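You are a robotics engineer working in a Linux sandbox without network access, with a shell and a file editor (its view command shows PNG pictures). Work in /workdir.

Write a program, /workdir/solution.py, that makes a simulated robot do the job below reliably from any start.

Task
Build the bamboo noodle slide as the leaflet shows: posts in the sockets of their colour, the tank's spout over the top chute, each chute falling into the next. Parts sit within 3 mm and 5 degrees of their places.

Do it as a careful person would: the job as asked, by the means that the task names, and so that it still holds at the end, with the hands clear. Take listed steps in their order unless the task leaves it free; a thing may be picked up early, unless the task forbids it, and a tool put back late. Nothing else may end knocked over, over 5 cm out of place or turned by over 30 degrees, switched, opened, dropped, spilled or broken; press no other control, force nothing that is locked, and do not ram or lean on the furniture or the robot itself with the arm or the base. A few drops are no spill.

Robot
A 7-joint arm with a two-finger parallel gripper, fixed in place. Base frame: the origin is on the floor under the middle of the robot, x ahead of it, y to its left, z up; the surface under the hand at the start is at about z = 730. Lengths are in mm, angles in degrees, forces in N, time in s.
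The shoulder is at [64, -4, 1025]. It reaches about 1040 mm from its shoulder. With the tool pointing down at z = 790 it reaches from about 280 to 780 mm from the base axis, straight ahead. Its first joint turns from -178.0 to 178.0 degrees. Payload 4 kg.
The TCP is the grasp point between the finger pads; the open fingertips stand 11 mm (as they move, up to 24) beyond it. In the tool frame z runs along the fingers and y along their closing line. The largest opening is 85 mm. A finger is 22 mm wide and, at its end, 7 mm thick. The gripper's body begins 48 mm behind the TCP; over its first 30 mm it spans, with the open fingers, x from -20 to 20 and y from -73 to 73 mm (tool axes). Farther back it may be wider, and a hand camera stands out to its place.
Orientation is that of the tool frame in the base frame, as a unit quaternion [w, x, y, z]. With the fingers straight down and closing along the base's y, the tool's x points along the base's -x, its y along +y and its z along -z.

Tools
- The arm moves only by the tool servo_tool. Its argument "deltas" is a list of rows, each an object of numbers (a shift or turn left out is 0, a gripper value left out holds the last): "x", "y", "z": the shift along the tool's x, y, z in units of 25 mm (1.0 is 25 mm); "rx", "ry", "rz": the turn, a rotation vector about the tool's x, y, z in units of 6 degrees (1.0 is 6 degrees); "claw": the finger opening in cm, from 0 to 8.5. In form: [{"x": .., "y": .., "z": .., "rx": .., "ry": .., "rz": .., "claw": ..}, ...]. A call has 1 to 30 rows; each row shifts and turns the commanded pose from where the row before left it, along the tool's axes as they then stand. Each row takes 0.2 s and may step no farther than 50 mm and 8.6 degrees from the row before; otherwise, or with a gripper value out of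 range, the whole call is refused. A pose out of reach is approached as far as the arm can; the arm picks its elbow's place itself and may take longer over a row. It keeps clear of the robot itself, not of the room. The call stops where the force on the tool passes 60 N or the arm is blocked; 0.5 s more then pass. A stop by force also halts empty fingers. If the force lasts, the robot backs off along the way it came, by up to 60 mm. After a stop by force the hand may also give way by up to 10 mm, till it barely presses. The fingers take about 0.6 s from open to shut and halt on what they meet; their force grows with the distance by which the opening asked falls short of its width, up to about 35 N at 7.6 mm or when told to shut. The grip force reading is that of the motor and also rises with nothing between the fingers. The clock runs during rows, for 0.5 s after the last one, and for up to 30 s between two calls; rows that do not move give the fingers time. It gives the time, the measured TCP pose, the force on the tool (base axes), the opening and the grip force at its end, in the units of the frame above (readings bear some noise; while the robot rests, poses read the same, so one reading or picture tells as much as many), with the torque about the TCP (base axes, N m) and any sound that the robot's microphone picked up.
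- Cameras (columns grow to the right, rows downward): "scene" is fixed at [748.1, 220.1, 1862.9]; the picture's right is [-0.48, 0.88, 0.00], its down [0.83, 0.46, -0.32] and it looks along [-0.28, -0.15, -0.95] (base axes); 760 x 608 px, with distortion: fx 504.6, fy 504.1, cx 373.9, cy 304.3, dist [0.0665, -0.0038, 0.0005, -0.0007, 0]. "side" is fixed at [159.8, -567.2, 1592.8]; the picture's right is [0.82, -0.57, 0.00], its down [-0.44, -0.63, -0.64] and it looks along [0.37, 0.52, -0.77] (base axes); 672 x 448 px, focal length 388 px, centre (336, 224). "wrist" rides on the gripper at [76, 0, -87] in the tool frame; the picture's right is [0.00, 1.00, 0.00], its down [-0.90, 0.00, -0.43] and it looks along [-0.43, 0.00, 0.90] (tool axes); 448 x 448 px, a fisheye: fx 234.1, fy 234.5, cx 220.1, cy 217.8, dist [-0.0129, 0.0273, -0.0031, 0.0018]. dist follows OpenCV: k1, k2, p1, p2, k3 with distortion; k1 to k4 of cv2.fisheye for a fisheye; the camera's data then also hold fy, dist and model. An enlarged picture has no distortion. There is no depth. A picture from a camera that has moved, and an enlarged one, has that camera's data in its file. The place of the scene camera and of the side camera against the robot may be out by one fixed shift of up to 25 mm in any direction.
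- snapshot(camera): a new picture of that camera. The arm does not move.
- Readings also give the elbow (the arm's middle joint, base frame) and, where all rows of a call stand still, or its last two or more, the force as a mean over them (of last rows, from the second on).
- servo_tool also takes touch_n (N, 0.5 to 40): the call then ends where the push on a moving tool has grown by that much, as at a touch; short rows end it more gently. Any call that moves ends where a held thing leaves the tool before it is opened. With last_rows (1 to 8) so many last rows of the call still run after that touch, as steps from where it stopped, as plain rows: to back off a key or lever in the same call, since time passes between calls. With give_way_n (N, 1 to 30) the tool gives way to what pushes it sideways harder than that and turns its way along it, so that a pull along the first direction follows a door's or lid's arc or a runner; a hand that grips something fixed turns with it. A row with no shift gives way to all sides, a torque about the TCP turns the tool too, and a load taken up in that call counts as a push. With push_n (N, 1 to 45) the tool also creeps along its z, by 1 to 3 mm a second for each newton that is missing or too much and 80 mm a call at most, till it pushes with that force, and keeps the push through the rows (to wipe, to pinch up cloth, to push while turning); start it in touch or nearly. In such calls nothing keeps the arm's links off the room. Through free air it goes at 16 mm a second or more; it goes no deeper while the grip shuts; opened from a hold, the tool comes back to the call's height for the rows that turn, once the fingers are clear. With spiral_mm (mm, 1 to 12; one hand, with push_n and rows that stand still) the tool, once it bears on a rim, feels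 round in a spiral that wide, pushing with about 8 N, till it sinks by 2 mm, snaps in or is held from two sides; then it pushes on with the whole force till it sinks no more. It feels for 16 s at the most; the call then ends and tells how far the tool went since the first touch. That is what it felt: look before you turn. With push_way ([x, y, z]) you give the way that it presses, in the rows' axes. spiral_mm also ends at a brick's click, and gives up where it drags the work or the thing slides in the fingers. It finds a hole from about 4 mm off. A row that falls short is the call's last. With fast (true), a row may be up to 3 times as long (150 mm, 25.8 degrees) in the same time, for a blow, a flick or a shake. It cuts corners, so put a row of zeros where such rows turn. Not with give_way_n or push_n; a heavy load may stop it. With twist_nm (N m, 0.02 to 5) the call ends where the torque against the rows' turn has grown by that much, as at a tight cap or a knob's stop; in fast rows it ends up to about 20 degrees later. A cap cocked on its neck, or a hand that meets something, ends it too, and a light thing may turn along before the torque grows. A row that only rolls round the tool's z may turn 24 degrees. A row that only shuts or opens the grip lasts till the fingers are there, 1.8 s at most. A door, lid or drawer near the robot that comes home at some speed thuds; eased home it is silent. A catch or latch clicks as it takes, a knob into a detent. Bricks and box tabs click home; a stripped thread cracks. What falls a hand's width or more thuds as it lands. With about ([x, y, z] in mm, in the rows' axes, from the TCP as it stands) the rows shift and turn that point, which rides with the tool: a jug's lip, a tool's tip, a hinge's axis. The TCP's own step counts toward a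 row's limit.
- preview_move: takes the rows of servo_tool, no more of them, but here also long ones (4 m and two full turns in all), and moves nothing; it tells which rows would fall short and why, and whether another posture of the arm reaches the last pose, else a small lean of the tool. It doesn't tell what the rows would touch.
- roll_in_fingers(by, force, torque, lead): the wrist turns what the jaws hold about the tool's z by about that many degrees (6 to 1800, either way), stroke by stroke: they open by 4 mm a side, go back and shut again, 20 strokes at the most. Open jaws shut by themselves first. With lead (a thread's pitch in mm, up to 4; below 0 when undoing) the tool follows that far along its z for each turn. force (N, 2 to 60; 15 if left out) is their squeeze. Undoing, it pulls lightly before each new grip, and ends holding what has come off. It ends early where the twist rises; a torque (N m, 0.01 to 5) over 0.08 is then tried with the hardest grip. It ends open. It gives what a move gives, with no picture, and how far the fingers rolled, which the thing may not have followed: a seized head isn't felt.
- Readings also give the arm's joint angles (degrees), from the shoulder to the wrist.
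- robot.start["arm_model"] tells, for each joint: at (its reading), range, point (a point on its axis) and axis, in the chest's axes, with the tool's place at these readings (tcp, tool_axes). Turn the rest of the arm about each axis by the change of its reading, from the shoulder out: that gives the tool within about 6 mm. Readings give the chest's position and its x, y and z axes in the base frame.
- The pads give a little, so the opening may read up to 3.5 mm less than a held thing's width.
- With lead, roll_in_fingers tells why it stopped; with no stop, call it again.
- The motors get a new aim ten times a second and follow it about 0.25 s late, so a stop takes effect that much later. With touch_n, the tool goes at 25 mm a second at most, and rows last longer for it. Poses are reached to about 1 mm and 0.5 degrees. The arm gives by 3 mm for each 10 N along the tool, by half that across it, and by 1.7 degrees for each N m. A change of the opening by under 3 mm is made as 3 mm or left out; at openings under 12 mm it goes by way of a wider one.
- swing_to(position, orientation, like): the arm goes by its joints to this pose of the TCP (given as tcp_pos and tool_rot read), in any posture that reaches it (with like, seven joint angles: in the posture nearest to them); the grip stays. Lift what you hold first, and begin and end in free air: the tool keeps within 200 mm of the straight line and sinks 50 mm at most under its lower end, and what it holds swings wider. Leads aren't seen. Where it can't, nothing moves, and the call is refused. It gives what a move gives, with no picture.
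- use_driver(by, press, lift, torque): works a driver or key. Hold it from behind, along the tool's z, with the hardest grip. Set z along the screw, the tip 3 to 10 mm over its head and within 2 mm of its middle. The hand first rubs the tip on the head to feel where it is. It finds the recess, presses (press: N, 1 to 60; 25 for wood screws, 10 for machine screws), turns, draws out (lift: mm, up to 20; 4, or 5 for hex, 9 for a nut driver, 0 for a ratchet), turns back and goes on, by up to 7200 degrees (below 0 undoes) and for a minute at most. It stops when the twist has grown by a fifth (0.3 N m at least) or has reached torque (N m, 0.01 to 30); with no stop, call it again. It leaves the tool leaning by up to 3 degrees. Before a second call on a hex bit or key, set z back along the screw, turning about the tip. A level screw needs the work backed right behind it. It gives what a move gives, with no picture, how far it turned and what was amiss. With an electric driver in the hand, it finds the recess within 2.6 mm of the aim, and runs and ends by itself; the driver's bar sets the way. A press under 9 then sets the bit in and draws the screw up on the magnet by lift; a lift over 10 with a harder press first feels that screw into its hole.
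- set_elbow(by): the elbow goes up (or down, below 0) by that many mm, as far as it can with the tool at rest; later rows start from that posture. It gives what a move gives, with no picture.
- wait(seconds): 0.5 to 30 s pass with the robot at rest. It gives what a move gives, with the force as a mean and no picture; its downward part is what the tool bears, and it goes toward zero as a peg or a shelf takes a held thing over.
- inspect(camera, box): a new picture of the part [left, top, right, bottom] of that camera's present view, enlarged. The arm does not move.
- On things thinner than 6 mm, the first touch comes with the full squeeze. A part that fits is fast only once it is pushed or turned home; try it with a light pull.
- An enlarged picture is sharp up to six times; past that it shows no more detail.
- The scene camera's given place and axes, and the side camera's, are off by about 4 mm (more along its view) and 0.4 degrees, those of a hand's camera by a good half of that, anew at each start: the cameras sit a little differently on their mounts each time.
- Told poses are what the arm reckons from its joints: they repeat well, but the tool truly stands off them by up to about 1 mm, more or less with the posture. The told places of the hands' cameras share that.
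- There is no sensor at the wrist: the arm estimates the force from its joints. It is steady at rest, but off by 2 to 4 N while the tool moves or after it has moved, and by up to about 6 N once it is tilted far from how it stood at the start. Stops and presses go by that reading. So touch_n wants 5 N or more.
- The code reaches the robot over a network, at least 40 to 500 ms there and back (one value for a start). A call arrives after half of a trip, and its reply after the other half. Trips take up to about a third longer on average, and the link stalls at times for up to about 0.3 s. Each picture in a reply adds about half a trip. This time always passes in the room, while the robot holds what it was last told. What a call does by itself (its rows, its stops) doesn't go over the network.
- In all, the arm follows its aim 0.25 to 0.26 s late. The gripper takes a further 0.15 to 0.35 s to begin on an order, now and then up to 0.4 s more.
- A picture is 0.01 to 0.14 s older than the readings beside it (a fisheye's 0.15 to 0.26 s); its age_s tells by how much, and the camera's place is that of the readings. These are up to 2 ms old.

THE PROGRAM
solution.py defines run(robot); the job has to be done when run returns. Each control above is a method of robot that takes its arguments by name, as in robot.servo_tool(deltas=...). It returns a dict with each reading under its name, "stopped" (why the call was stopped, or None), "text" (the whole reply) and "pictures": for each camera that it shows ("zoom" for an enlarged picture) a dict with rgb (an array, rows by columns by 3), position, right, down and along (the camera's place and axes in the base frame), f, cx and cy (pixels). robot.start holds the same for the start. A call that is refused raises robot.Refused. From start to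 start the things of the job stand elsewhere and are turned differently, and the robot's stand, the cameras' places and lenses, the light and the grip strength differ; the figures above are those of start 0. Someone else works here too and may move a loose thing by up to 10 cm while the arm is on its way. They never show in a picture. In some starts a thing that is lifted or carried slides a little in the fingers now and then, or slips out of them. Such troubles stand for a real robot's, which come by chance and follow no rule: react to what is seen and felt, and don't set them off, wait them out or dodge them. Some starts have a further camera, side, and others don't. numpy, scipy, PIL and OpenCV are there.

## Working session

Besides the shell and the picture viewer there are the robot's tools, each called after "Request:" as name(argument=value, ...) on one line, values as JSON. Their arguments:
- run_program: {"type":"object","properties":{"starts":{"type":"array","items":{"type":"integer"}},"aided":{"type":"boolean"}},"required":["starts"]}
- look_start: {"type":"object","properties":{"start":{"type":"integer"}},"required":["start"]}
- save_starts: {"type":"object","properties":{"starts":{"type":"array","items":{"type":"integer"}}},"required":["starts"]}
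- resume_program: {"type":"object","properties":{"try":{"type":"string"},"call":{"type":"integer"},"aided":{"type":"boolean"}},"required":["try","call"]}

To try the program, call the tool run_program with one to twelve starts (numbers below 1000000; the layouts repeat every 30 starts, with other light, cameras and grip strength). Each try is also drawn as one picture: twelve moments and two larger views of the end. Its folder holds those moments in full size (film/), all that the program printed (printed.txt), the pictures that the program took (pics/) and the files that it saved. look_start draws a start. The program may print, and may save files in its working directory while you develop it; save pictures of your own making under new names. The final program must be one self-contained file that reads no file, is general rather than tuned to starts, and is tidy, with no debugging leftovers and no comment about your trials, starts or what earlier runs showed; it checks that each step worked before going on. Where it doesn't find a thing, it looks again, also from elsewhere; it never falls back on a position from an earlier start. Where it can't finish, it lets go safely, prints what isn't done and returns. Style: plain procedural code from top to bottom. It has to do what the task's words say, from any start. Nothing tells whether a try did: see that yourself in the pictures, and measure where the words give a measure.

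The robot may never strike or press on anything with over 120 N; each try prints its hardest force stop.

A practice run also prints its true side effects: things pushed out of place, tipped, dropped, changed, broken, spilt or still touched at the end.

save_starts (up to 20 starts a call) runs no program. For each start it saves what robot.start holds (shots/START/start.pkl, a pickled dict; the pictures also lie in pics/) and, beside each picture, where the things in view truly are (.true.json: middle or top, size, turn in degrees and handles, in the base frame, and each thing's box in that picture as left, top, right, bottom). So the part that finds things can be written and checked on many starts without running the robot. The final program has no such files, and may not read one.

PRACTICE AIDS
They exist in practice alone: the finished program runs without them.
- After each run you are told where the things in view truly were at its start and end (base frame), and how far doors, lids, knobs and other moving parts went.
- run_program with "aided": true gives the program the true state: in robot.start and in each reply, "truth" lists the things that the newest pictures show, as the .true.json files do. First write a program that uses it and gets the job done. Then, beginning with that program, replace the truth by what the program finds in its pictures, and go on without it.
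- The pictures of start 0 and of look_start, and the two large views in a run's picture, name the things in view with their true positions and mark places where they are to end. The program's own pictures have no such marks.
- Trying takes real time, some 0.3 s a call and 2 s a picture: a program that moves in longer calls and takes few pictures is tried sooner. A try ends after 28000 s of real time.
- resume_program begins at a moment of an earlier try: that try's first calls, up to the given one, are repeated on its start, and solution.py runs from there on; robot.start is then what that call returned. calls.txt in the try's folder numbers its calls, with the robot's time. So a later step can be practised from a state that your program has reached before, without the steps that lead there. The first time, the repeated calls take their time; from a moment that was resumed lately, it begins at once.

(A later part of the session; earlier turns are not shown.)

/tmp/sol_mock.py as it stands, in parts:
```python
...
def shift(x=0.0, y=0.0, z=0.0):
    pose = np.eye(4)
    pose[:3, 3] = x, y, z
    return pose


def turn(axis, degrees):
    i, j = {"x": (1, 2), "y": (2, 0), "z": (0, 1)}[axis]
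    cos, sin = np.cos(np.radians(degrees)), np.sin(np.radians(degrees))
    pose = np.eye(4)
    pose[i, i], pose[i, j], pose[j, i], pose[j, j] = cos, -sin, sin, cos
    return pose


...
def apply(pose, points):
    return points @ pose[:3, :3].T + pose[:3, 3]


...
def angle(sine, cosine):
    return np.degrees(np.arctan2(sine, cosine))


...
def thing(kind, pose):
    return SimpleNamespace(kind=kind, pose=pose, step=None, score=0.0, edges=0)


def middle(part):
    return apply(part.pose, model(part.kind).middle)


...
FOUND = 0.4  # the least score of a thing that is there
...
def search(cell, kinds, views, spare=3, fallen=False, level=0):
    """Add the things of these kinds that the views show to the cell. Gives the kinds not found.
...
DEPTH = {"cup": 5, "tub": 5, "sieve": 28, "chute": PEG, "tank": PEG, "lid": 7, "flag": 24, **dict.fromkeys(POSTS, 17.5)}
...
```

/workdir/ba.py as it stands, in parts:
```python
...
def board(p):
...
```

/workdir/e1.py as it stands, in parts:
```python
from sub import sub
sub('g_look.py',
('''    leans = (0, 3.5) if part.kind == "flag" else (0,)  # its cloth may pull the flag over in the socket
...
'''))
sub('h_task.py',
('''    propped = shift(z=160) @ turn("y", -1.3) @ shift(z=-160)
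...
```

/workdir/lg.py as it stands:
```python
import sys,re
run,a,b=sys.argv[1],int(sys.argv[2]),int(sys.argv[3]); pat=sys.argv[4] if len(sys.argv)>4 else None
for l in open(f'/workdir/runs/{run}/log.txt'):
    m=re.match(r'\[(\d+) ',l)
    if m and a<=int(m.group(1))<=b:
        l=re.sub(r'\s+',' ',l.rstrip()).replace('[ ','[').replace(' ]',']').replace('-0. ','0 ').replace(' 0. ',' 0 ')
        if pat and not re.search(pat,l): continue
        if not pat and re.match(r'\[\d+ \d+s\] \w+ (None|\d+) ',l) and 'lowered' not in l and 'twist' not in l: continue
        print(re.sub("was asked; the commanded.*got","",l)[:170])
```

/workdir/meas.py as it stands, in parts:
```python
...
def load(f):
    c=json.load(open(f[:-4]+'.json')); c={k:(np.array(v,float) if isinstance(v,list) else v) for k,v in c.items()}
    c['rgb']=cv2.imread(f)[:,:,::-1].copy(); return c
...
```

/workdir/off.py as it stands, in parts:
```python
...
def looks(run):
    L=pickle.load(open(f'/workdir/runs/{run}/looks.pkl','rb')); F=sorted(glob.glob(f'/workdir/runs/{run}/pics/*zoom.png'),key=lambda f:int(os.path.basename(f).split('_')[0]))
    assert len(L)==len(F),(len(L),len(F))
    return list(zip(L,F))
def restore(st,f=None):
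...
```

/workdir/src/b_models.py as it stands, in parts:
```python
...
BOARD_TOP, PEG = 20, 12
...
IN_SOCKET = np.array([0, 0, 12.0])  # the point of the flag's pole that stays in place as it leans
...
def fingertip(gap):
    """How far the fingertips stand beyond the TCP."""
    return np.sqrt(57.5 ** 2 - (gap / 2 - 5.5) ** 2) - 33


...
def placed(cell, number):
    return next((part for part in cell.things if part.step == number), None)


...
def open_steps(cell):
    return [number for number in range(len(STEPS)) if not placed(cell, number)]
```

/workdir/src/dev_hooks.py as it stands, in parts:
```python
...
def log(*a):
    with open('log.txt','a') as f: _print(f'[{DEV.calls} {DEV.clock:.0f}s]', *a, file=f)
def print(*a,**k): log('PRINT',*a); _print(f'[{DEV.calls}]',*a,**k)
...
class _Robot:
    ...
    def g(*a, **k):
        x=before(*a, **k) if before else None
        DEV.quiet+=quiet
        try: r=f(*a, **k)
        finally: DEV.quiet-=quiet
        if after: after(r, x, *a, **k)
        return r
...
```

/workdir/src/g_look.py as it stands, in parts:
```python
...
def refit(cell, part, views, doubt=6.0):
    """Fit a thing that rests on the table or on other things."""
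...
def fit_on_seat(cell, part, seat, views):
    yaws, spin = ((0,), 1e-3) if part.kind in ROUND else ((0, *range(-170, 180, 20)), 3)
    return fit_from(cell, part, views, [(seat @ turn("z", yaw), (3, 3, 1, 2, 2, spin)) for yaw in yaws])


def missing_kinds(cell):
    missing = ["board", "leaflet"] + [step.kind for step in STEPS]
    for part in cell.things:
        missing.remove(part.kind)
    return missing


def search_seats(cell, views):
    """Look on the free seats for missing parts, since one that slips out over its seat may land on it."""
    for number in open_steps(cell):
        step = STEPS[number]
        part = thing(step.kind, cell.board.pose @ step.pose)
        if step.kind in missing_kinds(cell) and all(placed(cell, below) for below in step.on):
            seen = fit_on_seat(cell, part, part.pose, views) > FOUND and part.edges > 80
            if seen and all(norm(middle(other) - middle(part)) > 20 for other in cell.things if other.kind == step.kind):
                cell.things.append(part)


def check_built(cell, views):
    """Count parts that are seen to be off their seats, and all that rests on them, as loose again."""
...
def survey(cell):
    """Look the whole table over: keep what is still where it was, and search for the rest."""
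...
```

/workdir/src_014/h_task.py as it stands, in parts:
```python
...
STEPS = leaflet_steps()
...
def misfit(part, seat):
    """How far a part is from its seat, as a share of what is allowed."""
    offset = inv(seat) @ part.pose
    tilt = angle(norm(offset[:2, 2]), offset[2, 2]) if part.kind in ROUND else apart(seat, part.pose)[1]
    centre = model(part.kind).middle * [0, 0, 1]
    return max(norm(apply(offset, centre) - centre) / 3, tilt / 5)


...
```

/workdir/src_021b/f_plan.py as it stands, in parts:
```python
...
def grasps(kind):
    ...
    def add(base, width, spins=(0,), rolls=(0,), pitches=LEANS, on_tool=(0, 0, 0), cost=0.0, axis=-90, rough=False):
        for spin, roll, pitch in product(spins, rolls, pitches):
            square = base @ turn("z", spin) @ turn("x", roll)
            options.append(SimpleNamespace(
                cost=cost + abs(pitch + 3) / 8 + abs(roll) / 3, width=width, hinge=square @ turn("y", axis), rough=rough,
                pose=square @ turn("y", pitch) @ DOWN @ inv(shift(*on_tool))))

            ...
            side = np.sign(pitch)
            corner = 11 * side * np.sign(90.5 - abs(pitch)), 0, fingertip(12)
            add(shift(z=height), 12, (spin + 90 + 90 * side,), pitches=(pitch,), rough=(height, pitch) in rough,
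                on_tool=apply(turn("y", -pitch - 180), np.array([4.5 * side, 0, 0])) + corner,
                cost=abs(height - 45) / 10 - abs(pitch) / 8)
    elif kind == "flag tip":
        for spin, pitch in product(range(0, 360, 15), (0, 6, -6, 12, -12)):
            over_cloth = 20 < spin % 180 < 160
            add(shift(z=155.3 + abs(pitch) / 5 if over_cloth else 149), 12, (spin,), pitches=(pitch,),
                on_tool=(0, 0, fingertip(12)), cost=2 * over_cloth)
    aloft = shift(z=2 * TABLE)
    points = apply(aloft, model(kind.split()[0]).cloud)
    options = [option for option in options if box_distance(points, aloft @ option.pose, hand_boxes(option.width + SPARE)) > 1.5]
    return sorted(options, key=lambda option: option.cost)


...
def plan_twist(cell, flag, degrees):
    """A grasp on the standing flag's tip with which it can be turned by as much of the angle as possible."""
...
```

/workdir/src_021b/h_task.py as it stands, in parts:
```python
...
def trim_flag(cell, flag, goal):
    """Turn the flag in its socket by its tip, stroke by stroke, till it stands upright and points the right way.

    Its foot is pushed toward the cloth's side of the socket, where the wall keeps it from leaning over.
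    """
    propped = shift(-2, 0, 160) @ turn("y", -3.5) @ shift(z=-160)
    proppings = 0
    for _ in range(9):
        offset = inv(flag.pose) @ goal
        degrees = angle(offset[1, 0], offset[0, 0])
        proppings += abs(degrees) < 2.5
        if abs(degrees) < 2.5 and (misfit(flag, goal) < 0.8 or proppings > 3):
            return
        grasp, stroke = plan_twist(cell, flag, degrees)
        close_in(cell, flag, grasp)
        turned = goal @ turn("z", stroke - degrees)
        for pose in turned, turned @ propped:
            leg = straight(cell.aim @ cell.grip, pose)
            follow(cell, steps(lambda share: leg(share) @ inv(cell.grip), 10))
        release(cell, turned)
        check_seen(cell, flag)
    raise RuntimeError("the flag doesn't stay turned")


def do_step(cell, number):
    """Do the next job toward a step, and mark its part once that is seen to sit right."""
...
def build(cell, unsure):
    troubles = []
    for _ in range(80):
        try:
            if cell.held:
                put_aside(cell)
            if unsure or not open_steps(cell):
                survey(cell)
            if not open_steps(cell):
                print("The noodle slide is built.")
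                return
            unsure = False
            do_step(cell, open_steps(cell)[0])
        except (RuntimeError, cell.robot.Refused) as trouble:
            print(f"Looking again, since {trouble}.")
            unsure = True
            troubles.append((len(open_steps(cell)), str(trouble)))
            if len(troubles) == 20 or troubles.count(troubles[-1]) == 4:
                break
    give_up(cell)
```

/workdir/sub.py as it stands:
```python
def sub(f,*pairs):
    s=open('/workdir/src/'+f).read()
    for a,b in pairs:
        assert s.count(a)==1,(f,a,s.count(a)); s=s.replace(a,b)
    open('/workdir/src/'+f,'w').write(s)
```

```bash
cd /workdir && python - <<'E'
from sub import sub
sub('h_task.py',
('''    Its foot is pushed toward the cloth's side of the socket, where the wall keeps it from leaning over.
    """
    propped = shift(-2, 0, 160) @ turn("y", -3.5) @ shift(z=-160)
''','''    Its foot is set down against the cloth's side of the socket, where the wall keeps it from leaning over.
    """
    propped = shift(z=160) @ turn("y", -2.5) @ shift(z=-160)
'''),
('''        degrees = angle(offset[1, 0], offset[0, 0])
        proppings += abs(degrees) < 2.5
        if abs(degrees) < 2.5 and (misfit(flag, goal) < 0.8 or proppings > 3):
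''','''        degrees, lean = angle(offset[1, 0], offset[0, 0]), angle(norm(offset[:2, 2]), offset[2, 2])
        proppings += abs(degrees) < 2.5
        if abs(degrees) < 2.5 and (lean < 1.8 or proppings > 3):
'''),
('''        turned = goal @ turn("z", stroke - degrees)
        for pose in turned, turned @ propped:
''','''        turned = shift(*apply(flag.pose, IN_SOCKET) - apply(goal, IN_SOCKET)) @ goal @ turn("z", stroke - degrees)
        for pose in turned, turned @ propped, shift(z=-3) @ turned @ propped:
'''),
('''            if unsure or not open_steps(cell):
                survey(cell)
            if not open_steps(cell):
                print("The noodle slide is built.")
                return
            unsure = False
            do_step(cell, open_steps(cell)[0])
''','''            if not open_steps(cell):
                survey(cell)
                if open_steps(cell):
                    raise RuntimeError(f"the {STEPS[open_steps(cell)[0]].kind} has left its place")
                print("The noodle slide is built.")
                return
            if unsure:
                survey(cell)
            unsure = False
            do_step(cell, open_steps(cell)[0])
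'''))
E
cat t_rec.py | head -50
cat > t_seat.py <<'E'
import sys,re
from off import *
# replay the surveys of a run: search_seats and check_built
def one(run,limit):
    L=looks(run); log=open(f'runs/{run}/log.txt').read()
    ends=sorted({int(m[1]) for m in re.finditer(r'\[(\d+) \d+s\] search missing',log)})[:limit]
    for n,e in enumerate(ends):
        G=[restore(st,f) for st,f in L if e-(50 if n==0 else 33)<st['calls']<=e]
        if n==0: G=G[:10]; cell=restore(next(st for st,f in L if st['calls']>e)); cell.things=[cell.board]
        else: G=G[-10:]; cell=G[-1][0]
        views=[v for c,v in G]; refit(cell,cell.board,views)
        if n: cell.things=[p for p in cell.things if p is cell.board or p.step is not None or refit(cell,p,views)>FOUND]
        S=[]; _f=fit_on_seat
        def f(cell,part,seat,views):
            r=_f(cell,part,seat,views); S.append((part.kind,round(float(r),2),part.edges)); return r
        import off; off.fit_on_seat=f
        k=len(cell.things); t=time.time(); off.search_seats(cell,views); off.fit_on_seat=_f
        print(run,e,'added',[(p.kind,p.pose[:3,3]) for p in cell.things[k:]],S,round(time.time()-t,1),flush=True)
for r in sys.argv[1:]: one(r,4)
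E
(head -12 /tmp/rs | xargs python t_seat.py > /tmp/c1.txt 2>&1) & (tail -12 /tmp/rs | xargs python t_seat.py > /tmp/c2.txt 2>&1); wait; cat /tmp/c1.txt /tmp/c2.txt | grep -v "\[\] \[\]" | sed "s/[()']//g" | cut -c1-230
```

```text
from off import *
def state(run,n): return restore(pickle.load(open(f'/workdir/runs/{run}/state_{n}.pkl','rb')))
def solve(cell,k,tag=''):
    t=time.time(); out=[]
    for _ in range(5):
        G=cell.board.pose@next(STEPS[n] for n in open_steps(cell) if STEPS[n].kind==k).pose
        job=plan_step(cell,k,G)
        if job.cost==np.inf:
            p=[p for p in cell.things if p.kind==k and p.step is None][0]; n=plan_nudge(cell,p)
            if not n: out.append('NONE'); break
            d=n[1][:3,3]-n[0][:3,3]; p.pose=shift(*unit(d)*40)@p.pose; out.append(f'nudge{d.round()}'); continue
        out.append(f"{job.part.kind[:2]}{'R'*job.grasp.rough}w{job.grasp.width:.0f}c{job.cost:.0f}t{np.degrees(np.arccos(-job.take[2,2])):.0f}"+('' if job.goal is G else f'>{job.goal[0,3]:.0f},{job.goal[1,3]:.0f},u{job.goal[2,2]:.1f}'))
        if job.goal is G: break
        job.part.pose=job.goal
    print(tag,k,' '.join(out),f'{time.time()-t:.0f}s',flush=True)
if __name__=='__main__':
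  for run,n,k in ('017_start5',663,'flag'),('017_start3',493,'yellow'):
    solve(state(run,n),k)
  cell=state('017_start3',493); p=[t for t in cell.things if t.kind=='yellow' and t.step is None][0]
  cell.things=[t for t in cell.things if t.step is not None or t.kind not in('blue',)]
  p.pose=cell.board.pose@shift(-179.5,-50,15)@turn('x',-90); solve(cell,'yellow','edge')
  rng=np.random.default_rng(0)
  for k,n in ():
    for trial in range(6):
      cell=state('017_start3',493 if k!='cup' else 493)
      ps=[t for t in cell.things if t.kind==k]; p=ps[-1] if k!='chute' else [t for t in ps if t.step is None][0]; p.step=None
      cell.things=[t for t in cell.things if t is p or t.kind!=k or t.step is not None]
      R=rests(k,True); R=R if k=='flag' else R[1:]; rest=R[-1] if trial<2 else R[rng.integers(len(R))]
      while True:
        p.pose=resting(k,shift(rng.uniform(380,800),rng.uniform(-450,650))@turn('z',rng.uniform(0,360))@rest)
        if cKDTree(obstacles(cell,p)[:,:2]).query(points_of(p)[:,:2])[0].min()>3 and norm(middle(p)[:2]-cell.board.pose[:2,3])>200 and middle(p)[0]<700+200*(middle(p)[1]>150): break
      solve(cell,k,f'{middle(p)[:2].round()} u{p.pose[2,2]:.1f}')
021_start1 31 added [] [cup, 0.08, 527, cup, 0.12, 426, tub, 0.26, 482, red, 0.14, 271, red, 0.31, 138, yellow, 0.12, 622, yellow, 0.16, 267, white, 0.18, 377, blue, 0.13, 418, blue, 0.11, 660, flag, 0.09, 324] 7.8
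021_start1 50 added [] [cup, 0.09, 896, cup, 0.09, 880, tub, 0.23, 1036, red, 0.07, 680, red, 0.1, 750, yellow, 0.07, 929, yellow, 0.09, 592, white, 0.1, 749, blue, 0.1, 793, blue, 0.09, 1075, flag, 0.07, 403] 10.9
021_start1 317 added [] [chute, 0.12, 451] 9.5
021_start13 32 added [] [cup, 0.11, 415, cup, 0.11, 323, tub, 0.3, 348, red, 0.2, 274, red, 0.19, 255, yellow, 0.14, 611, yellow, 0.17, 301, white, 0.16, 686, blue, 0.18, 557, blue, 0.15, 501, flag, 0.08, 217] 5.0
021_start13 50 added [] [cup, 0.12, 899, cup, 0.11, 789, tub, 0.25, 908, red, 0.13, 596, red, 0.14, 741, yellow, 0.11, 895, yellow, 0.1, 692, white, 0.1, 745, blue, 0.12, 961, blue, 0.08, 1053, flag, 0.05, 412] 7.0
021_start13 237 added [] [red, 0.18, 267, red, 0.17, 266] 0.3
021_start14 33 added [] [cup, 0.08, 490, cup, 0.09, 378, tub, 0.29, 399, red, 0.11, 268, red, 0.14, 269, yellow, 0.1, 568, yellow, 0.12, 153, white, 0.16, 411, blue, 0.11, 652, blue, 0.11, 584, flag, 0.09, 221] 5.4
021_start14 52 added [] [cup, 0.09, 946, cup, 0.08, 858, tub, 0.24, 1032, red, 0.09, 687, red, 0.1, 724, yellow, 0.07, 926, yellow, 0.09, 565, white, 0.12, 726, blue, 0.12, 929, blue, 0.09, 1030, flag, 0.06, 382] 6.8
021_start14 243 added [] [red, 0.11, 270, red, 0.15, 272] 0.3
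021_start14 437 added [] [yellow, 0.14, 160] 0.2
021_start17 32 added [] [cup, 0.11, 556, cup, 0.11, 501, tub, 0.3, 412, red, 0.17, 286, red, 0.33, 140, yellow, 0.14, 543, yellow, 0.12, 516, white, 0.13, 608, blue, 0.13, 368, blue, 0.1, 574, flag, 0.06, 280] 5.5
021_start17 50 added [] [cup, 0.11, 1017, cup, 0.1, 986, tub, 0.24, 1003, red, 0.11, 521, red, 0.11, 719, yellow, 0.1, 773, yellow, 0.09, 898, white, 0.13, 774, blue, 0.1, 903, blue, 0.09, 1087, flag, 0.06, 480] 8.3
021_start17 610 added [] [tank, 0.07, 337] 6.2
021_start3 33 added [] [cup, 0.09, 521, cup, 0.12, 390, tub, 0.32, 555, red, 0.13, 267, red, 0.27, 144, yellow, 0.1, 618, yellow, 0.15, 300, white, 0.16, 379, blue, 0.13, 406, blue, 0.13, 668, flag, 0.08, 310] 5.4
021_start3 52 added [] [cup, 0.1, 881, cup, 0.1, 883, tub, 0.22, 957, red, 0.08, 673, red, 0.11, 742, yellow, 0.09, 906, yellow, 0.09, 585, white, 0.11, 718, blue, 0.12, 795, blue, 0.1, 1098, flag, 0.05, 400] 6.3
021_start3 162 added [] [tub, 0.33, 535] 0.4
021_start38 33 added [] [cup, 0.1, 490, cup, 0.09, 525, tub, 0.29, 618, red, 0.22, 261, red, 0.24, 319, yellow, 0.16, 499, yellow, 0.16, 542, white, 0.2, 433, blue, 0.13, 516, blue, 0.15, 335, flag, 0.08, 275] 8.0
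021_start38 51 added [] [cup, 0.11, 984, cup, 0.1, 1002, tub, 0.28, 1127, red, 0.11, 660, red, 0.12, 754, yellow, 0.11, 897, yellow, 0.1, 798, white, 0.15, 673, blue, 0.13, 878, blue, 0.11, 911, flag, 0.05, 487] 12.4
021_start45 32 added [] [cup, 0.1, 552, cup, 0.09, 508, tub, 0.3, 325, red, 0.21, 275, red, 0.27, 170, yellow, 0.17, 537, yellow, 0.21, 487, white, 0.14, 752, blue, 0.18, 383, blue, 0.14, 569, flag, 0.06, 274] 7.5
021_start45 50 added [] [cup, 0.09, 1012, cup, 0.08, 974, tub, 0.25, 939, red, 0.14, 514, red, 0.14, 733, yellow, 0.13, 810, yellow, 0.1, 933, white, 0.11, 891, blue, 0.1, 919, blue, 0.12, 1060, flag, 0.06, 411] 12.9
021_start45 644 added [] [lid, 0.36, 94] 0.3
021_start46 33 added [] [cup, 0.11, 503, cup, 0.11, 530, tub, 0.35, 525, red, 0.32, 128, red, 0.24, 273, yellow, 0.16, 490, yellow, 0.17, 448, white, 0.19, 418, blue, 0.11, 664, blue, 0.16, 378, flag, 0.07, 240] 7.9
021_start46 51 added [] [cup, 0.12, 977, cup, 0.12, 1013, tub, 0.27, 1063, red, 0.13, 633, red, 0.12, 737, yellow, 0.1, 904, yellow, 0.12, 692, white, 0.14, 620, blue, 0.13, 997, blue, 0.13, 910, flag, 0.04, 465] 11.5
021_start46 130 added [] [cup, 0.11, 513] 0.2
021_start48 33 added [red, array[398.73, 182.  , 749.95]] [cup, 0.11, 483, cup, 0.13, 425, tub, 0.37, 591, red, 0.17, 271, red, 0.41, 146, yellow, 0.13, 622, yellow, 0.18, 296, white, 0.18, 319, blue, 0.13, 400, blue, 0.12, 667, f
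021_start48 52 added [] [cup, 0.11, 885, cup, 0.11, 903, tub, 0.22, 974, red, 0.09, 672, red, 0.12, 727, yellow, 0.1, 922, yellow, 0.12, 565, white, 0.12, 694, blue, 0.13, 799, blue, 0.11, 1068, flag, 0.06, 400] 10.8
021_start48 238 added [] [red, 0.17, 268, red, 0.39, 144] 0.3
021_start49 31 added [] [cup, 0.1, 497, cup, 0.09, 532, tub, 0.37, 711, red, 0.36, 146, red, 0.23, 317, yellow, 0.16, 471, yellow, 0.14, 482, white, 0.17, 382, blue, 0.11, 587, blue, 0.14, 370, flag, 0.07, 223] 4.5
021_start49 49 added [] [cup, 0.11, 987, cup, 0.1, 1005, tub, 0.29, 1152, red, 0.11, 672, red, 0.13, 779, yellow, 0.1, 860, yellow, 0.1, 688, white, 0.15, 684, blue, 0.14, 876, blue, 0.11, 901, flag, 0.06, 445] 10.6
021_start49 424 added [] [yellow, 0.15, 443, yellow, 0.16, 480] 0.9
021_start5 34 added [] [cup, 0.12, 505, cup, 0.1, 504, tub, 0.33, 706, red, 0.17, 337, red, 0.18, 376, yellow, 0.14, 337, yellow, 0.1, 545, white, 0.18, 345, blue, 0.1, 623, blue, 0.13, 375, flag, 0.08, 222] 7.8
021_start5 52 added [] [cup, 0.09, 986, cup, 0.09, 958, tub, 0.27, 1141, red, 0.1, 700, red, 0.12, 860, yellow, 0.12, 763, yellow, 0.1, 859, white, 0.15, 656, blue, 0.14, 936, blue, 0.12, 913, flag, 0.07, 463] 11.7
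021_start7 32 added [] [cup, 0.11, 532, cup, 0.1, 360, tub, 0.32, 687, red, 0.18, 276, red, 0.11, 530, yellow, 0.16, 266, yellow, 0.15, 308, white, 0.15, 557, blue, 0.13, 559, blue, 0.23, 246, flag, 0.03, 186] 6.8
021_start7 50 added [] [cup, 0.09, 991, cup, 0.09, 794, tub, 0.25, 1275, red, 0.1, 604, red, 0.14, 985, yellow, 0.13, 595, yellow, 0.13, 671, white, 0.11, 793, blue, 0.07, 1026, blue, 0.1, 611, flag, 0.05, 409] 12.8
022_start30 33 added [] [cup, 0.09, 285, cup, 0.1, 156, tub, 0.37, 359, red, 0.1, 352, red, 0.13, 280, yellow, 0.15, 418, yellow, 0.14, 304, white, 0.16, 541, blue, 0.13, 501, blue, 0.16, 430, flag, 0.1, 176] 7.7
022_start30 51 added [] [cup, 0.1, 733, cup, 0.09, 727, tub, 0.25, 854, red, 0.1, 651, red, 0.11, 720, yellow, 0.11, 715, yellow, 0.1, 592, white, 0.12, 690, blue, 0.13, 824, blue, 0.1, 906, flag, 0.03, 377] 7.6
022_start30 430 added [] [chute, 0.11, 491] 8.6
022_start32 33 added [] [cup, 0.1, 500, cup, 0.11, 380, tub, 0.36, 400, red, 0.17, 265, red, 0.16, 265, yellow, 0.09, 565, yellow, 0.13, 161, white, 0.18, 402, blue, 0.11, 618, blue, 0.13, 587, flag, 0.09, 220] 8.0
022_start32 52 added [] [cup, 0.11, 931, cup, 0.11, 848, tub, 0.26, 915, red, 0.09, 698, red, 0.11, 736, yellow, 0.08, 916, yellow, 0.09, 557, white, 0.12, 717, blue, 0.13, 905, blue, 0.1, 1039, flag, 0.08, 391] 11.2
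022_start34 33 added [] [cup, 0.09, 500, cup, 0.09, 453, tub, 0.3, 433, red, 0.2, 147, red, 0.17, 269, yellow, 0.12, 541, yellow, 0.14, 267, white, 0.13, 456, blue, 0.08, 658, blue, 0.14, 430, flag, 0.06, 287] 7.8
022_start34 51 added [] [cup, 0.09, 984, cup, 0.08, 898, tub, 0.23, 938, red, 0.07, 668, red, 0.1, 728, yellow, 0.09, 907, yellow, 0.07, 577, white, 0.09, 652, blue, 0.1, 969, blue, 0.07, 958, flag, 0.05, 445] 11.8
022_start34 593 added [] [tank, 0.09, 298] 7.9
022_start36 32 added [] [cup, 0.09, 532, cup, 0.11, 424, tub, 0.34, 318, red, 0.18, 272, red, 0.18, 275, yellow, 0.12, 514, yellow, 0.12, 425, white, 0.14, 642, blue, 0.15, 462, blue, 0.12, 630, flag, 0.06, 187] 6.9
022_start36 50 added [] [cup, 0.1, 884, cup, 0.1, 911, tub, 0.25, 889, red, 0.11, 525, red, 0.11, 727, yellow, 0.1, 753, yellow, 0.07, 784, white, 0.1, 798, blue, 0.11, 1003, blue, 0.1, 1042, flag, 0.05, 400] 11.6
022_start39 34 added [] [cup, 0.09, 411, cup, 0.1, 504, tub, 0.34, 731, red, 0.17, 280, red, 0.21, 336, yellow, 0.11, 497, yellow, 0.13, 395, white, 0.2, 289, blue, 0.13, 395, blue, 0.11, 607, flag, 0.07, 261] 7.7
022_start39 53 added [] [cup, 0.11, 887, cup, 0.1, 963, tub, 0.26, 1033, red, 0.1, 678, red, 0.14, 781, yellow, 0.09, 838, yellow, 0.1, 653, white, 0.13, 695, blue, 0.15, 773, blue, 0.1, 1049, flag, 0.05, 410] 11.5
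022_start39 207 added [] [sieve, 0.29, 754] 0.6
022_start40 32 added [] [cup, 0.1, 434, cup, 0.09, 325, tub, 0.39, 322, red, 0.19, 212, red, 0.17, 265, yellow, 0.13, 596, yellow, 0.16, 186, white, 0.16, 499, blue, 0.11, 659, blue, 0.17, 479, flag, 0.09, 242] 4.8
022_start40 50 added [] [cup, 0.11, 919, cup, 0.11, 801, tub, 0.25, 878, red, 0.12, 627, red, 0.12, 731, yellow, 0.11, 914, yellow, 0.09, 593, white, 0.13, 696, blue, 0.1, 996, blue, 0.08, 996, flag, 0.04, 428] 11.2
022_start41 33 added [] [cup, 0.09, 538, cup, 0.09, 473, tub, 0.28, 565, red, 0.12, 522, red, 0.16, 292, yellow, 0.12, 615, yellow, 0.14, 615, white, 0.21, 461, blue, 0.2, 343, blue, 0.14, 451, flag, 0.05, 416] 5.0
022_start41 51 added [] [cup, 0.09, 967, cup, 0.09, 957, tub, 0.24, 1327, red, 0.11, 956, red, 0.17, 710, yellow, 0.1, 821, yellow, 0.11, 968, white, 0.13, 570, blue, 0.11, 807, blue, 0.1, 806, flag, 0.06, 606] 12.9
022_start41 304 added [] [chute, 0.09, 860] 14.5
022_start42 33 added [] [cup, 0.13, 504, cup, 0.11, 504, tub, 0.35, 449, red, 0.25, 147, red, 0.19, 272, yellow, 0.13, 508, yellow, 0.14, 379, white, 0.15, 442, blue, 0.1, 665, blue, 0.15, 379, flag, 0.06, 281] 7.7
022_start42 51 added [] [cup, 0.12, 981, cup, 0.1, 1005, tub, 0.23, 980, red, 0.12, 644, red, 0.14, 729, yellow, 0.12, 918, yellow, 0.1, 670, white, 0.16, 698, blue, 0.12, 1000, blue, 0.11, 917, flag, 0.05, 469] 11.6
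022_start42 165 added [] [tub, 0.35, 474] 0.5
022_start63 34 added [] [cup, 0.1, 537, cup, 0.11, 408, tub, 0.34, 529, red, 0.14, 270, red, 0.31, 142, yellow, 0.13, 627, yellow, 0.17, 299, white, 0.18, 408, blue, 0.14, 413, blue, 0.12, 659, flag, 0.09, 327] 5.3
022_start63 53 added [] [cup, 0.09, 901, cup, 0.11, 866, tub, 0.25, 993, red, 0.09, 670, red, 0.14, 728, yellow, 0.1, 932, yellow, 0.11, 573, white, 0.13, 716, blue, 0.14, 786, blue, 0.1, 1087, flag, 0.06, 391] 10.9
022_start63 211 added [] [sieve, 0.28, 573] 0.3
022_start63 258 added [] [sieve, 0.28, 577] 0.5
022_start67 32 added [] [cup, 0.08, 539, cup, 0.09, 314, tub, 0.26, 656, red, 0.21, 275, red, 0.15, 533, yellow, 0.22, 278, yellow, 0.19, 308, white, 0.17, 561, blue, 0.15, 559, blue, 0.28, 234, flag, 0.04, 185] 7.0
022_start67 50 added [] [cup, 0.08, 993, cup, 0.08, 792, tub, 0.24, 1225, red, 0.13, 657, red, 0.16, 983, yellow, 0.12, 591, yellow, 0.09, 736, white, 0.15, 812, blue, 0.1, 1031, blue, 0.13, 643, flag, 0.06, 390] 12.5
022_start7 32 added [] [cup, 0.11, 532, cup, 0.08, 354, tub, 0.32, 690, red, 0.19, 275, red, 0.12, 529, yellow, 0.16, 273, yellow, 0.15, 307, white, 0.15, 558, blue, 0.14, 561, blue, 0.23, 248, flag, 0.04, 185] 6.7
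022_start7 50 added [] [cup, 0.1, 989, cup, 0.08, 796, tub, 0.26, 1296, red, 0.1, 599, red, 0.14, 983, yellow, 0.13, 595, yellow, 0.1, 636, white, 0.11, 803, blue, 0.07, 1022, blue, 0.11, 611, flag, 0.05, 388] 12.3
022_start7 334 added [] [chute, 0.16, 769] 14.0
022_start74 33 added [] [cup, 0.09, 491, cup, 0.09, 352, tub, 0.28, 385, red, 0.11, 266, red, 0.15, 271, yellow, 0.1, 553, yellow, 0.09, 151, white, 0.18, 415, blue, 0.11, 665, blue, 0.11, 578, flag, 0.09, 223] 7.3
022_start74 52 added [] [cup, 0.08, 930, cup, 0.07, 833, tub, 0.22, 923, red, 0.06, 693, red, 0.13, 731, yellow, 0.07, 919, yellow, 0.08, 568, white, 0.14, 712, blue, 0.13, 939, blue, 0.08, 1025, flag, 0.08, 413] 11.3
```

```bash
cd /workdir && python - <<'E'
from sub import sub
sub('g_look.py',
('''def search_seats(cell, views):
    """Look on the free seats for missing parts, since one that slips out over its seat may land on it."""
    for number in open_steps(cell):
        step = STEPS[number]
        part = thing(step.kind, cell.board.pose @ step.pose)
        if step.kind in missing_kinds(cell) and all(placed(cell, below) for below in step.on):
            seen = fit_on_seat(cell, part, part.pose, views) > FOUND and part.edges > 80
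            if seen and all(norm(middle(other) - middle(part)) > 20 for other in cell.things if other.kind == step.kind):
                cell.things.append(part)
''','''def search_missing(cell, views):
    """Search for what is missing: on the table, then on the free seats, then askew on other things."""
    search(cell, missing_kinds(cell), views, fallen=cell.table is not None)
    search(cell, missing_kinds(cell), views, 15, True)
    for step in [STEPS[number] for number in open_steps(cell)]:
        if step.kind in missing_kinds(cell) and all(placed(cell, below) for below in step.on):
            part = thing(step.kind, cell.board.pose @ step.pose)
            seen = fit_on_seat(cell, part, part.pose, views) > FOUND and part.edges > 80
            if seen and all(norm(middle(other) - middle(part)) > 20 for other in cell.things if other.kind == step.kind):
                cell.things.append(part)
    for level in 8, BOARD_TOP + 5, BOARD_TOP + 25:
        search(cell, [kind for kind in missing_kinds(cell) if kind in DEPTH], views, 8, True, level)
'''),
('''            search_seats(cell, views)
            check_built(cell, views)
            missing = search(cell, missing_kinds(cell), views, fallen=cell.table is not None)
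            missing = search(cell, missing, views, 15, True)
            for level in 8, BOARD_TOP + 5, BOARD_TOP + 25:
                missing = search(cell, [kind for kind in missing if kind in DEPTH], views, 8, True, level)
            if not missing:
                break
''','''            search_missing(cell, views)
            known = len(cell.things)
            check_built(cell, views)
            if len(cell.things) < known:
                search_missing(cell, views)
            if not missing_kinds(cell):
                break
'''))
E
cat > t_far.py <<'E'
import re,glob,sys,collections,numpy as np
np.set_printoptions(precision=2,suppress=True,linewidth=200)
far=collections.defaultdict(list)
for f in sorted(glob.glob('runs/02[12]_start*/log.txt')):
    L=open(f).read().splitlines(); run=f.split('/')[1]
    surv={l.split()[0] for l in L if ' mount ' in l or 'search missing' in l}
    for a,b in zip(L,L[1:]):
        m=re.search(r'misfit ([\d.]+) \[(.*)\]',b); k=re.search(r'fits? (\w+) ([\d.]+) n(\d+)',a)
        if m and k and int(b.split()[0][1:])<1100 and b.split()[0] in surv and run!='022_start42': far[k[1]].append((float(k[2]),int(k[3]),run,b.split()[0]))
for k,v in far.items(): print(k,len(v),np.percentile([x[0] for x in v],[10,50]),sorted(v)[:3])
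E
python t_far.py
cat > t_seat.py <<'E'
import sys,re
from off import *
run,e=sys.argv[1],int(sys.argv[2])
G=[restore(st,f) for st,f in looks(run) if e-33<st['calls']<=e][-10:]; cell=G[-1][0]; views=[v for c,v in G]; refit(cell,cell.board,views)
cell.things=[p for p in cell.things if p is cell.board or p.step is not None or refit(cell,p,views)>FOUND]
print(missing_kinds(cell)); t=time.time(); k=len(cell.things); search_missing(cell,views); print([(p.kind,p.pose[:3,3],p.score,p.edges) for p in cell.things[k:]],time.time()-t)
check_built(cell,views); print([(p.kind,p.step) for p in cell.things])
E
python t_seat.py 022_start42 318; python t_seat.py 022_start63 211
```

```text
cup 110 [0.45 0.56] [(0.42, 307, '021_start14', '[828'), (0.43, 260, '022_start34', '[745'), (0.43, 260, '022_start34', '[813')]
sieve 50 [0.53 0.57] [(0.46, 569, '022_start67', '[1098'), (0.47, 571, '022_start67', '[769'), (0.48, 548, '022_start67', '[925')]
red 8 [0.52 0.65] [(0.52, 269, '021_start1', '[317'), (0.52, 276, '022_start39', '[371'), (0.57, 272, '022_start7', '[334')]
chute 115 [0.73 0.83] [(0.65, 723, '022_start67', '[769'), (0.66, 727, '022_start67', '[1098'), (0.67, 378, '022_start67', '[925')]
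white 7 [0.61 0.63] [(0.6, 440, '022_start34', '[593'), (0.62, 290, '022_start39', '[673'), (0.63, 298, '022_start39', '[757')]
blue 6 [0.56 0.61] [(0.55, 400, '022_start39', '[673'), (0.58, 408, '021_start1', '[800'), (0.6, 402, '022_start39', '[757')]
tank 26 [0.47 0.65] [(0.46, 186, '022_start67', '[1098'), (0.47, 184, '022_start67', '[769'), (0.47, 198, '022_start67', '[925')]
lid 25 [0.61 0.7 ] [(0.54, 147, '021_start14', '[828'), (0.56, 152, '022_start74', '[735'), (0.59, 148, '021_start17', '[825')]
flag 25 [0.57 0.65] [(0.54, 185, '022_start67', '[769'), (0.57, 187, '022_start67', '[847'), (0.57, 188, '022_start67', '[1098')]
yellow 5 [0.34 0.5 ] [(0.33, 304, '022_start30', '[430'), (0.36, 257, '022_start63', '[595'), (0.5, 589, '021_start14', '[437')]
tub 3 [0.78 0.8 ] [(0.78, 656, '022_start39', '[207'), (0.8, 505, '022_start63', '[258'), (0.81, 502, '022_start63', '[211')]
['sieve']
[('sieve', array([436.36, 165.65, 764.  ]), np.float64(0.56489828258729), 493)] 3.1246774196624756
[('board', None), ('lid', None), ('chute', None), ('flag', None), ('chute', None), ('red', None), ('chute', None), ('tank', None), ('yellow', None), ('yellow', None), ('blue', None), ('white', None), ('cup', 0), ('blue', None), ('cup', 1), ('leaflet', None), ('red', None), ('tub', 2), ('sieve', None)]
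['sieve']
[('sieve', array([534.91, -67.16, 730.  ]), np.float64(0.8321644426209158), 820)] 0.9269156455993652
[('board', None), ('chute', None), ('flag', None), ('chute', None), ('lid', None), ('tub', 2), ('chute', None), ('tank', None), ('blue', None), ('yellow', None), ('leaflet', None), ('yellow', None), ('blue', None), ('white', None), ('cup', 1), ('cup', 0), ('red', None), ('red', None), ('sieve', None)]
```

```bash
cd /workdir && for s in 022_start34:698:713 022_start40:664:679 021_start38:657:672; do IFS=: read r a b <<< $s; python lg.py $r $a $b | cut -c1-170; awk -v a=$a -v b=$b '$1>=a+5 && $1<=b' runs/$r/trace.txt | cut -c1-150; done
```

```text
[698 1188s] fits flag 0.63 n46 d [0.96 -0.85 0.32 -0.24 0.39 -1.38] at [516.33 221.65 750.19]
[698 1188s] ==== STEP 16 flag real 2001
[698 1188s] twist 151.5 70.0 tilt 12
[703 1196s] fits flag 0.54 n85 d [-0.72 -0.3 -0.21 -0.47 -0.28 0.19] at [516.02 220.64 749.97]
[706 1199s] fits flag 0.64 n90 d [-0.29 -0.14 -0.67 -0.13 0.06 -0.03] at [515.94 221.33 749.56]
[710 1206s] stop servo_tool stopped in row 1: the held thing left the tool; [-0.6, -1.2, -0.8] [514.5, 228.4, 934.1]
[712 1209s] PRINT Looking again, since the grip on the flag is wrong.
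703 inspect None None None None None [64, 64, 384, 384]
704 servo_tool [509.7, 239.4, 991.1] [-2.0, -0.8, 1.8] 25.2 0.0 [34.2, 31.2, -1.7, 75.7, 13.3, 76.1, 77.2] 
705 wait [509.7, 239.2, 991.2] [-2.0, -0.9, 1.8] 25.2 0.1 [34.2, 31.2, -1.7, 75.7, 13.3, 76.0, 77.2] 
706 inspect None None None None None [186, 126, 293, 233]
707 servo_tool [512.2, 233.4, 960.4] [-1.2, -0.3, -0.3] 25.2 0.0 [33.4, 32.5, -1.7, 79.4, 13.7, 71.1, 76.7] 
708 wait [512.2, 233.6, 959.9] [-1.6, -0.5, -0.1] 25.2 0.1 [33.4, 32.5, -1.7, 79.5, 13.8, 70.9, 76.6] 
709 servo_tool [514.4, 228.4, 931.4] [-1.0, -1.0, 0.3] 25.2 0.0 [32.8, 34.0, -1.7, 82.5, 14.2, 66.4, 76.1] 
710 servo_tool [514.5, 228.4, 934.1] [-0.6, -1.2, -0.8] 0.0 33.0 [32.8, 33.9, -1.7, 82.2, 14.1, 66.9, 75.9] 
711 servo_tool [514.6, 228.4, 934.0] [-0.3, -0.7, -1.0] 24.8 0.1 [32.8, 33.9, -1.7, 82.1, 14.1, 66.9, 75.9] 
712 servo_tool [509.4, 240.5, 992.5] [0.2, 0.6, 0.0] 24.8 0.0 [33.8, 31.3, -2.5, 75.3, 13.7, 76.4, 76.6] 
713 servo_tool [508.8, 239.7, 1142.2] [0.0, -1.4, 1.1] 24.8 0.1 [33.7, 29.7, -3.1, 50.5, 13.8, 102.2, 82.2] 
[664 1223s] fits flag 0.66 n46 d [1.93 0.18 -0.18 -0.85 1.25 -0.57] at [483.44 209.34 750.25]
[664 1223s] ==== STEP 16 flag real 1896
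[664 1223s] twist 150.5 70.0 tilt 12
[669 1232s] fits flag 0.57 n86 d [-0.46 -0.05 -0.22 -0.33 -0.37 0.58] at [483.59 208.68 749.99]
[672 1235s] fits flag 0.65 n91 d [-0.26 -0.22 -1.05 -0.07 0.08 0.18] at [483.1 208.98 749.24]
[678 1246s] PRINT Looking again, since the grip on the flag is wrong.
669 inspect None None None None None [64, 64, 384, 384]
670 servo_tool [479.4, 228.9, 989.9] [-0.3, 1.8, -0.3] 25.2 0.1 [36.8, 27.3, 0.7, 82.5, 12.4, 73.5, 79.5] 
671 wait [479.4, 228.8, 990.4] [-0.1, 1.8, -0.3] 25.2 0.0 [36.8, 27.2, 0.7, 82.5, 12.3, 73.4, 79.6] 
672 inspect None None None None None [186, 126, 293, 233]
673 servo_tool [481.5, 222.9, 959.4] [-0.7, 1.4, -0.5] 25.2 0.2 [36.0, 28.7, 0.6, 86.2, 12.9, 68.3, 79.5] 
674 wait [481.6, 223.0, 959.7] [-0.9, 1.5, -0.6] 25.2 0.1 [36.0, 28.6, 0.6, 86.3, 12.9, 68.3, 79.5] 
675 servo_tool [483.3, 215.7, 931.0] [-0.4, -0.7, -0.6] 25.2 0.0 [35.2, 30.1, 0.6, 89.5, 13.4, 63.6, 79.0] 
676 servo_tool [483.9, 216.7, 933.8] [-1.3, 1.5, 0.2] 0.0 28.5 [35.2, 29.9, 0.6, 89.3, 13.4, 63.7, 79.0] 
677 servo_tool [483.9, 216.7, 933.8] [-1.1, 1.5, -2.6] 24.8 0.1 [35.2, 30.0, 0.6, 89.2, 13.4, 64.0, 79.1] 
678 servo_tool [478.6, 228.9, 990.2] [-0.4, 1.9, -2.4] 24.8 0.1 [36.1, 27.1, -0.3, 82.8, 12.9, 73.3, 79.6] 
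679 servo_tool [478.7, 226.8, 1139.6] [-0.5, 2.6, -1.7] 24.8 0.0 [35.5, 24.3, -1.2, 59.6, 12.7, 98.5, 84.7] 
[657 1064s] fits flag 0.71 n46 d [0.78 -0.63 0.54 -0.27 0.21 -0.81] at [568.98 208.84 750.42]
[657 1064s] ==== STEP 16 flag real 1497
[657 1064s] twist 151.0 70.0 tilt 12
[662 1072s] fit board 0.65 n853 d [-0.2 -0.24 0 0 0 -0.01] at [551.45 79.09 730.]
[662 1072s] fits flag 0.58 n87 d [0.88 -0.22 -0.39 -0.09 0.18 -1.2] at [569.44 208.82 750.09]
[665 1075s] fits flag 0.66 n91 d [1.01 -0.53 -0.92 0.13 0.17 -0.49] at [569.68 208.62 749.53]
[669 1082s] stop servo_tool stopped in row 1: the held thing left the tool; [0.9, 0.6, 1.6] [567.1, 214.8, 934.1]
[671 1084s] PRINT Looking again, since the grip on the flag is wrong.
662 inspect None None None None None [64, 64, 384, 384]
663 servo_tool [559.6, 226.7, 990.8] [2.6, -1.2, 3.4] 25.6 0.0 [30.5, 35.6, -1.7, 68.1, 13.9, 77.8, 82.7] 
664 wait [559.6, 226.7, 990.9] [-0.1, -1.7, 1.1] 25.6 0.0 [30.4, 35.5, -1.7, 68.2, 13.9, 77.7, 82.8] 
665 inspect None None None None None [187, 126, 294, 233]
666 servo_tool [564.6, 219.9, 960.1] [0.8, 0.7, 2.1] 25.6 0.0 [29.3, 36.8, -1.7, 71.5, 13.9, 72.9, 82.2] 
667 wait [564.7, 220.1, 960.6] [0.9, 0.9, 2.1] 25.6 0.1 [29.3, 36.8, -1.7, 71.5, 13.9, 72.9, 82.2] 
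668 servo_tool [566.7, 214.2, 931.2] [2.9, -0.6, 3.2] 25.6 0.0 [28.7, 38.1, -1.7, 74.8, 14.3, 68.3, 81.7] 
669 servo_tool [567.1, 214.8, 934.1] [0.9, 0.6, 1.6] 0.0 24.1 [29.0, 38.2, -1.6, 74.1, 14.6, 69.1, 81.5] 
670 servo_tool [567.1, 214.8, 934.0] [1.2, -0.1, 2.0] 24.8 0.1 [29.0, 38.2, -1.6, 74.1, 14.6, 69.1, 81.5] 
671 servo_tool [560.9, 226.3, 992.7] [2.8, -0.7, 1.3] 24.8 0.0 [30.0, 35.7, -2.3, 67.5, 14.2, 78.3, 82.2] 
672 servo_tool [560.5, 227.4, 1141.5] [2.4, 0.9, 0.4] 24.8 0.2 [30.4, 36.0, -2.6, 39.6, 14.6, 105.2, 88.5] 
```

```bash
cd /workdir && cat > t_twist.py <<'E'
import re
from off import *
for run in open('/tmp/rs').read().split()+['020_start4','020_start5','020_start15','020_start16','020_start18','020_start19']:
    log=open(f'runs/{run}/log.txt').read(); m=re.search(r'\[(\d+) \d+s\] twist',log)
    if not m: continue
    cell=restore(pickle.load(open(f'runs/{run}/state_{m[1]}.pkl','rb'))); flag=next(p for p in cell.things if p.kind=='flag'); goal=cell.board.pose@STEPS[-1].pose
    out=[]; t=time.time()
    for _ in range(8):
        o=inv(flag.pose)@goal; d=angle(o[1,0],o[0,0])
        try: g,s=plan_twist(cell,flag,d)
        except RuntimeError: out.append('FAIL'); break
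        out.append(f"{s:.0f}(z{g.pose[2,3]+fingertip(12)*g.pose[2,2]:.0f},t{np.degrees(np.arccos(min(1,-g.pose[2,2]))):.0f})"); flag.pose=goal@turn('z',s-d)
        if abs(s)<1: break
    print(run,' '.join(out),round(time.time()-t),flush=True)
E
python t_twist.py > /tmp/tw0.txt & sleep 5; python - <<'E'
from sub import sub
sub('f_plan.py',('''            add(shift(z=155.3 + abs(pitch) / 5 if over_cloth else 149), 12, (spin,), pitches=(pitch,),
                on_tool=(0, 0, fingertip(12)), cost=2 * over_cloth)
''','''            if not over_cloth or pitch * np.cos(np.radians(spin)) < 1:  # the pad's lower corner stays off the cloth
                add(shift(z=155.3 if over_cloth else 149), 12, (spin,), pitches=(pitch,),
                    on_tool=(0, 0, fingertip(12)), cost=2 * over_cloth)
'''))
E
python t_twist.py > /tmp/tw1.txt; wait; paste -d'\n' /tmp/tw0.txt /tmp/tw1.txt
```

```text
021_start1 70(z156,t6) 36(z149,t6) -0(z149,t6) 2
021_start1 30(z155,t12) 76(z149,t6) -0(z149,t6) 2
021_start13 50(z156,t6) 50(z149,t6) 21(z149,t6) -0(z149,t6) 3
021_start13 FAIL 1
021_start14 70(z156,t6) 66(z149,t6) -0(z149,t6) 1
021_start14 50(z155,t12) 30(z155,t12) 56(z149,t6) -0(z149,t6) 2
021_start17 50(z158,t12) 50(z156,t6) 35(z149,t6) 0(z149,t6) 3
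021_start17 30(z155,t12) 30(z155,t12) 50(z149,t12) 25(z149,t6) 0(z149,t6) 3
021_start3 70(z158,t12) 81(z149,t12) 0(z149,t6) 1
021_start3 50(z155,t6) 30(z155,t12) 71(z149,t6) 0(z149,t6) 1
021_start38 70(z158,t12) 70(z149,t12) 11(z149,t6) 0(z149,t6) 2
021_start38 50(z155,t12) FAIL 2
021_start45 50(z156,t6) 50(z156,t6) 30(z149,t6) 22(z149,t6) 0(z149,t6) 4
021_start45 30(z155,t12) 30(z155,t12) 30(z155,t12) 50(z149,t12) 12(z149,t6) 0(z149,t6) 4
021_start46 70(z158,t12) 70(z149,t12) 11(z149,t6) -0(z149,t6) 2
021_start46 50(z155,t12) FAIL 2
021_start48 70(z156,t6) 23(z149,t6) -0(z149,t6) 1
021_start48 30(z155,t12) 63(z149,t6) -0(z149,t6) 1
021_start49 70(z158,t12) 70(z149,t12) 10(z149,t6) 0(z149,t6) 2
021_start49 50(z155,t12) FAIL 2
021_start5 50(z156,t6) 50(z156,t6) 51(z149,t6) -0(z149,t6) 3
021_start5 50(z155,t12) FAIL 2
021_start7 90(z156,t6) 0(z149,t6) 0
021_start7 90(z155,t0) 0(z149,t6) 0
022_start30 70(z156,t6) 66(z149,t12) -0(z149,t6) 1
022_start30 30(z155,t12) 30(z155,t12) 76(z149,t12) -0(z149,t6) 3
022_start32 70(z156,t6) 81(z149,t12) -0(z149,t6) 1
022_start32 50(z155,t12) 30(z155,t12) 71(z149,t6) -0(z149,t6) 2
022_start34 70(z158,t12) 82(z149,t12) -0(z149,t6) 1
022_start34 50(z155,t12) 30(z155,t12) 72(z149,t12) -0(z149,t6) 3
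022_start36 50(z158,t12) 50(z158,t12) 51(z149,t12) 0(z149,t6) 3
022_start36 30(z155,t12) 30(z155,t12) 30(z155,t12) 50(z149,t12) 11(z149,t6) 0(z149,t6) 5
022_start39 70(z156,t6) 36(z149,t6) 0(z149,t6) 1
022_start39 30(z155,t12) 76(z149,t12) 0(z149,t6) 2
022_start40 70(z158,t12) 70(z149,t12) 10(z149,t6) -0(z149,t6) 2
022_start40 50(z155,t12) FAIL 3
022_start41 90(z156,t6) 77(z149,t12) 0(z149,t6) 0
022_start41 90(z155,t6) 77(z149,t12) 0(z149,t6) 0
022_start63 70(z156,t6) 70(z156,t6) 12(z149,t6) 0(z149,t6) 2
022_start63 70(z155,t12) FAIL 2
022_start67 76(z149,t6) 0(z149,t6) 0
022_start67 76(z149,t6) 0(z149,t6) 0
022_start7 90(z156,t6) 1(z149,t6) -0(z149,t6) 0
022_start7 50(z155,t12) 41(z149,t6) -0(z149,t6) 1
022_start74 70(z156,t6) 65(z149,t6) 0(z149,t6) 1
022_start74 30(z155,t6) 30(z155,t12) 75(z149,t12) 0(z149,t6) 3
020_start4 90(z158,t12) 59(z149,t6) 0(z149,t6) 0
020_start4 90(z155,t12) 59(z149,t6) 0(z149,t6) 0
020_start5 70(z158,t12) 70(z149,t12) 11(z149,t6) 0(z149,t6) 2
020_start5 50(z155,t12) FAIL 3
020_start15 45(z149,t0) 0(z149,t6) 0
020_start15 45(z149,t0) 0(z149,t6) 0
020_start16 70(z158,t12) 70(z149,t12) 10(z149,t6) 0(z149,t6) 2
020_start16 50(z155,t12) FAIL 3
020_start19 70(z156,t6) 70(z149,t12) 10(z149,t6) 0(z149,t6) 2
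020_start19 50(z155,t12) FAIL 3
```

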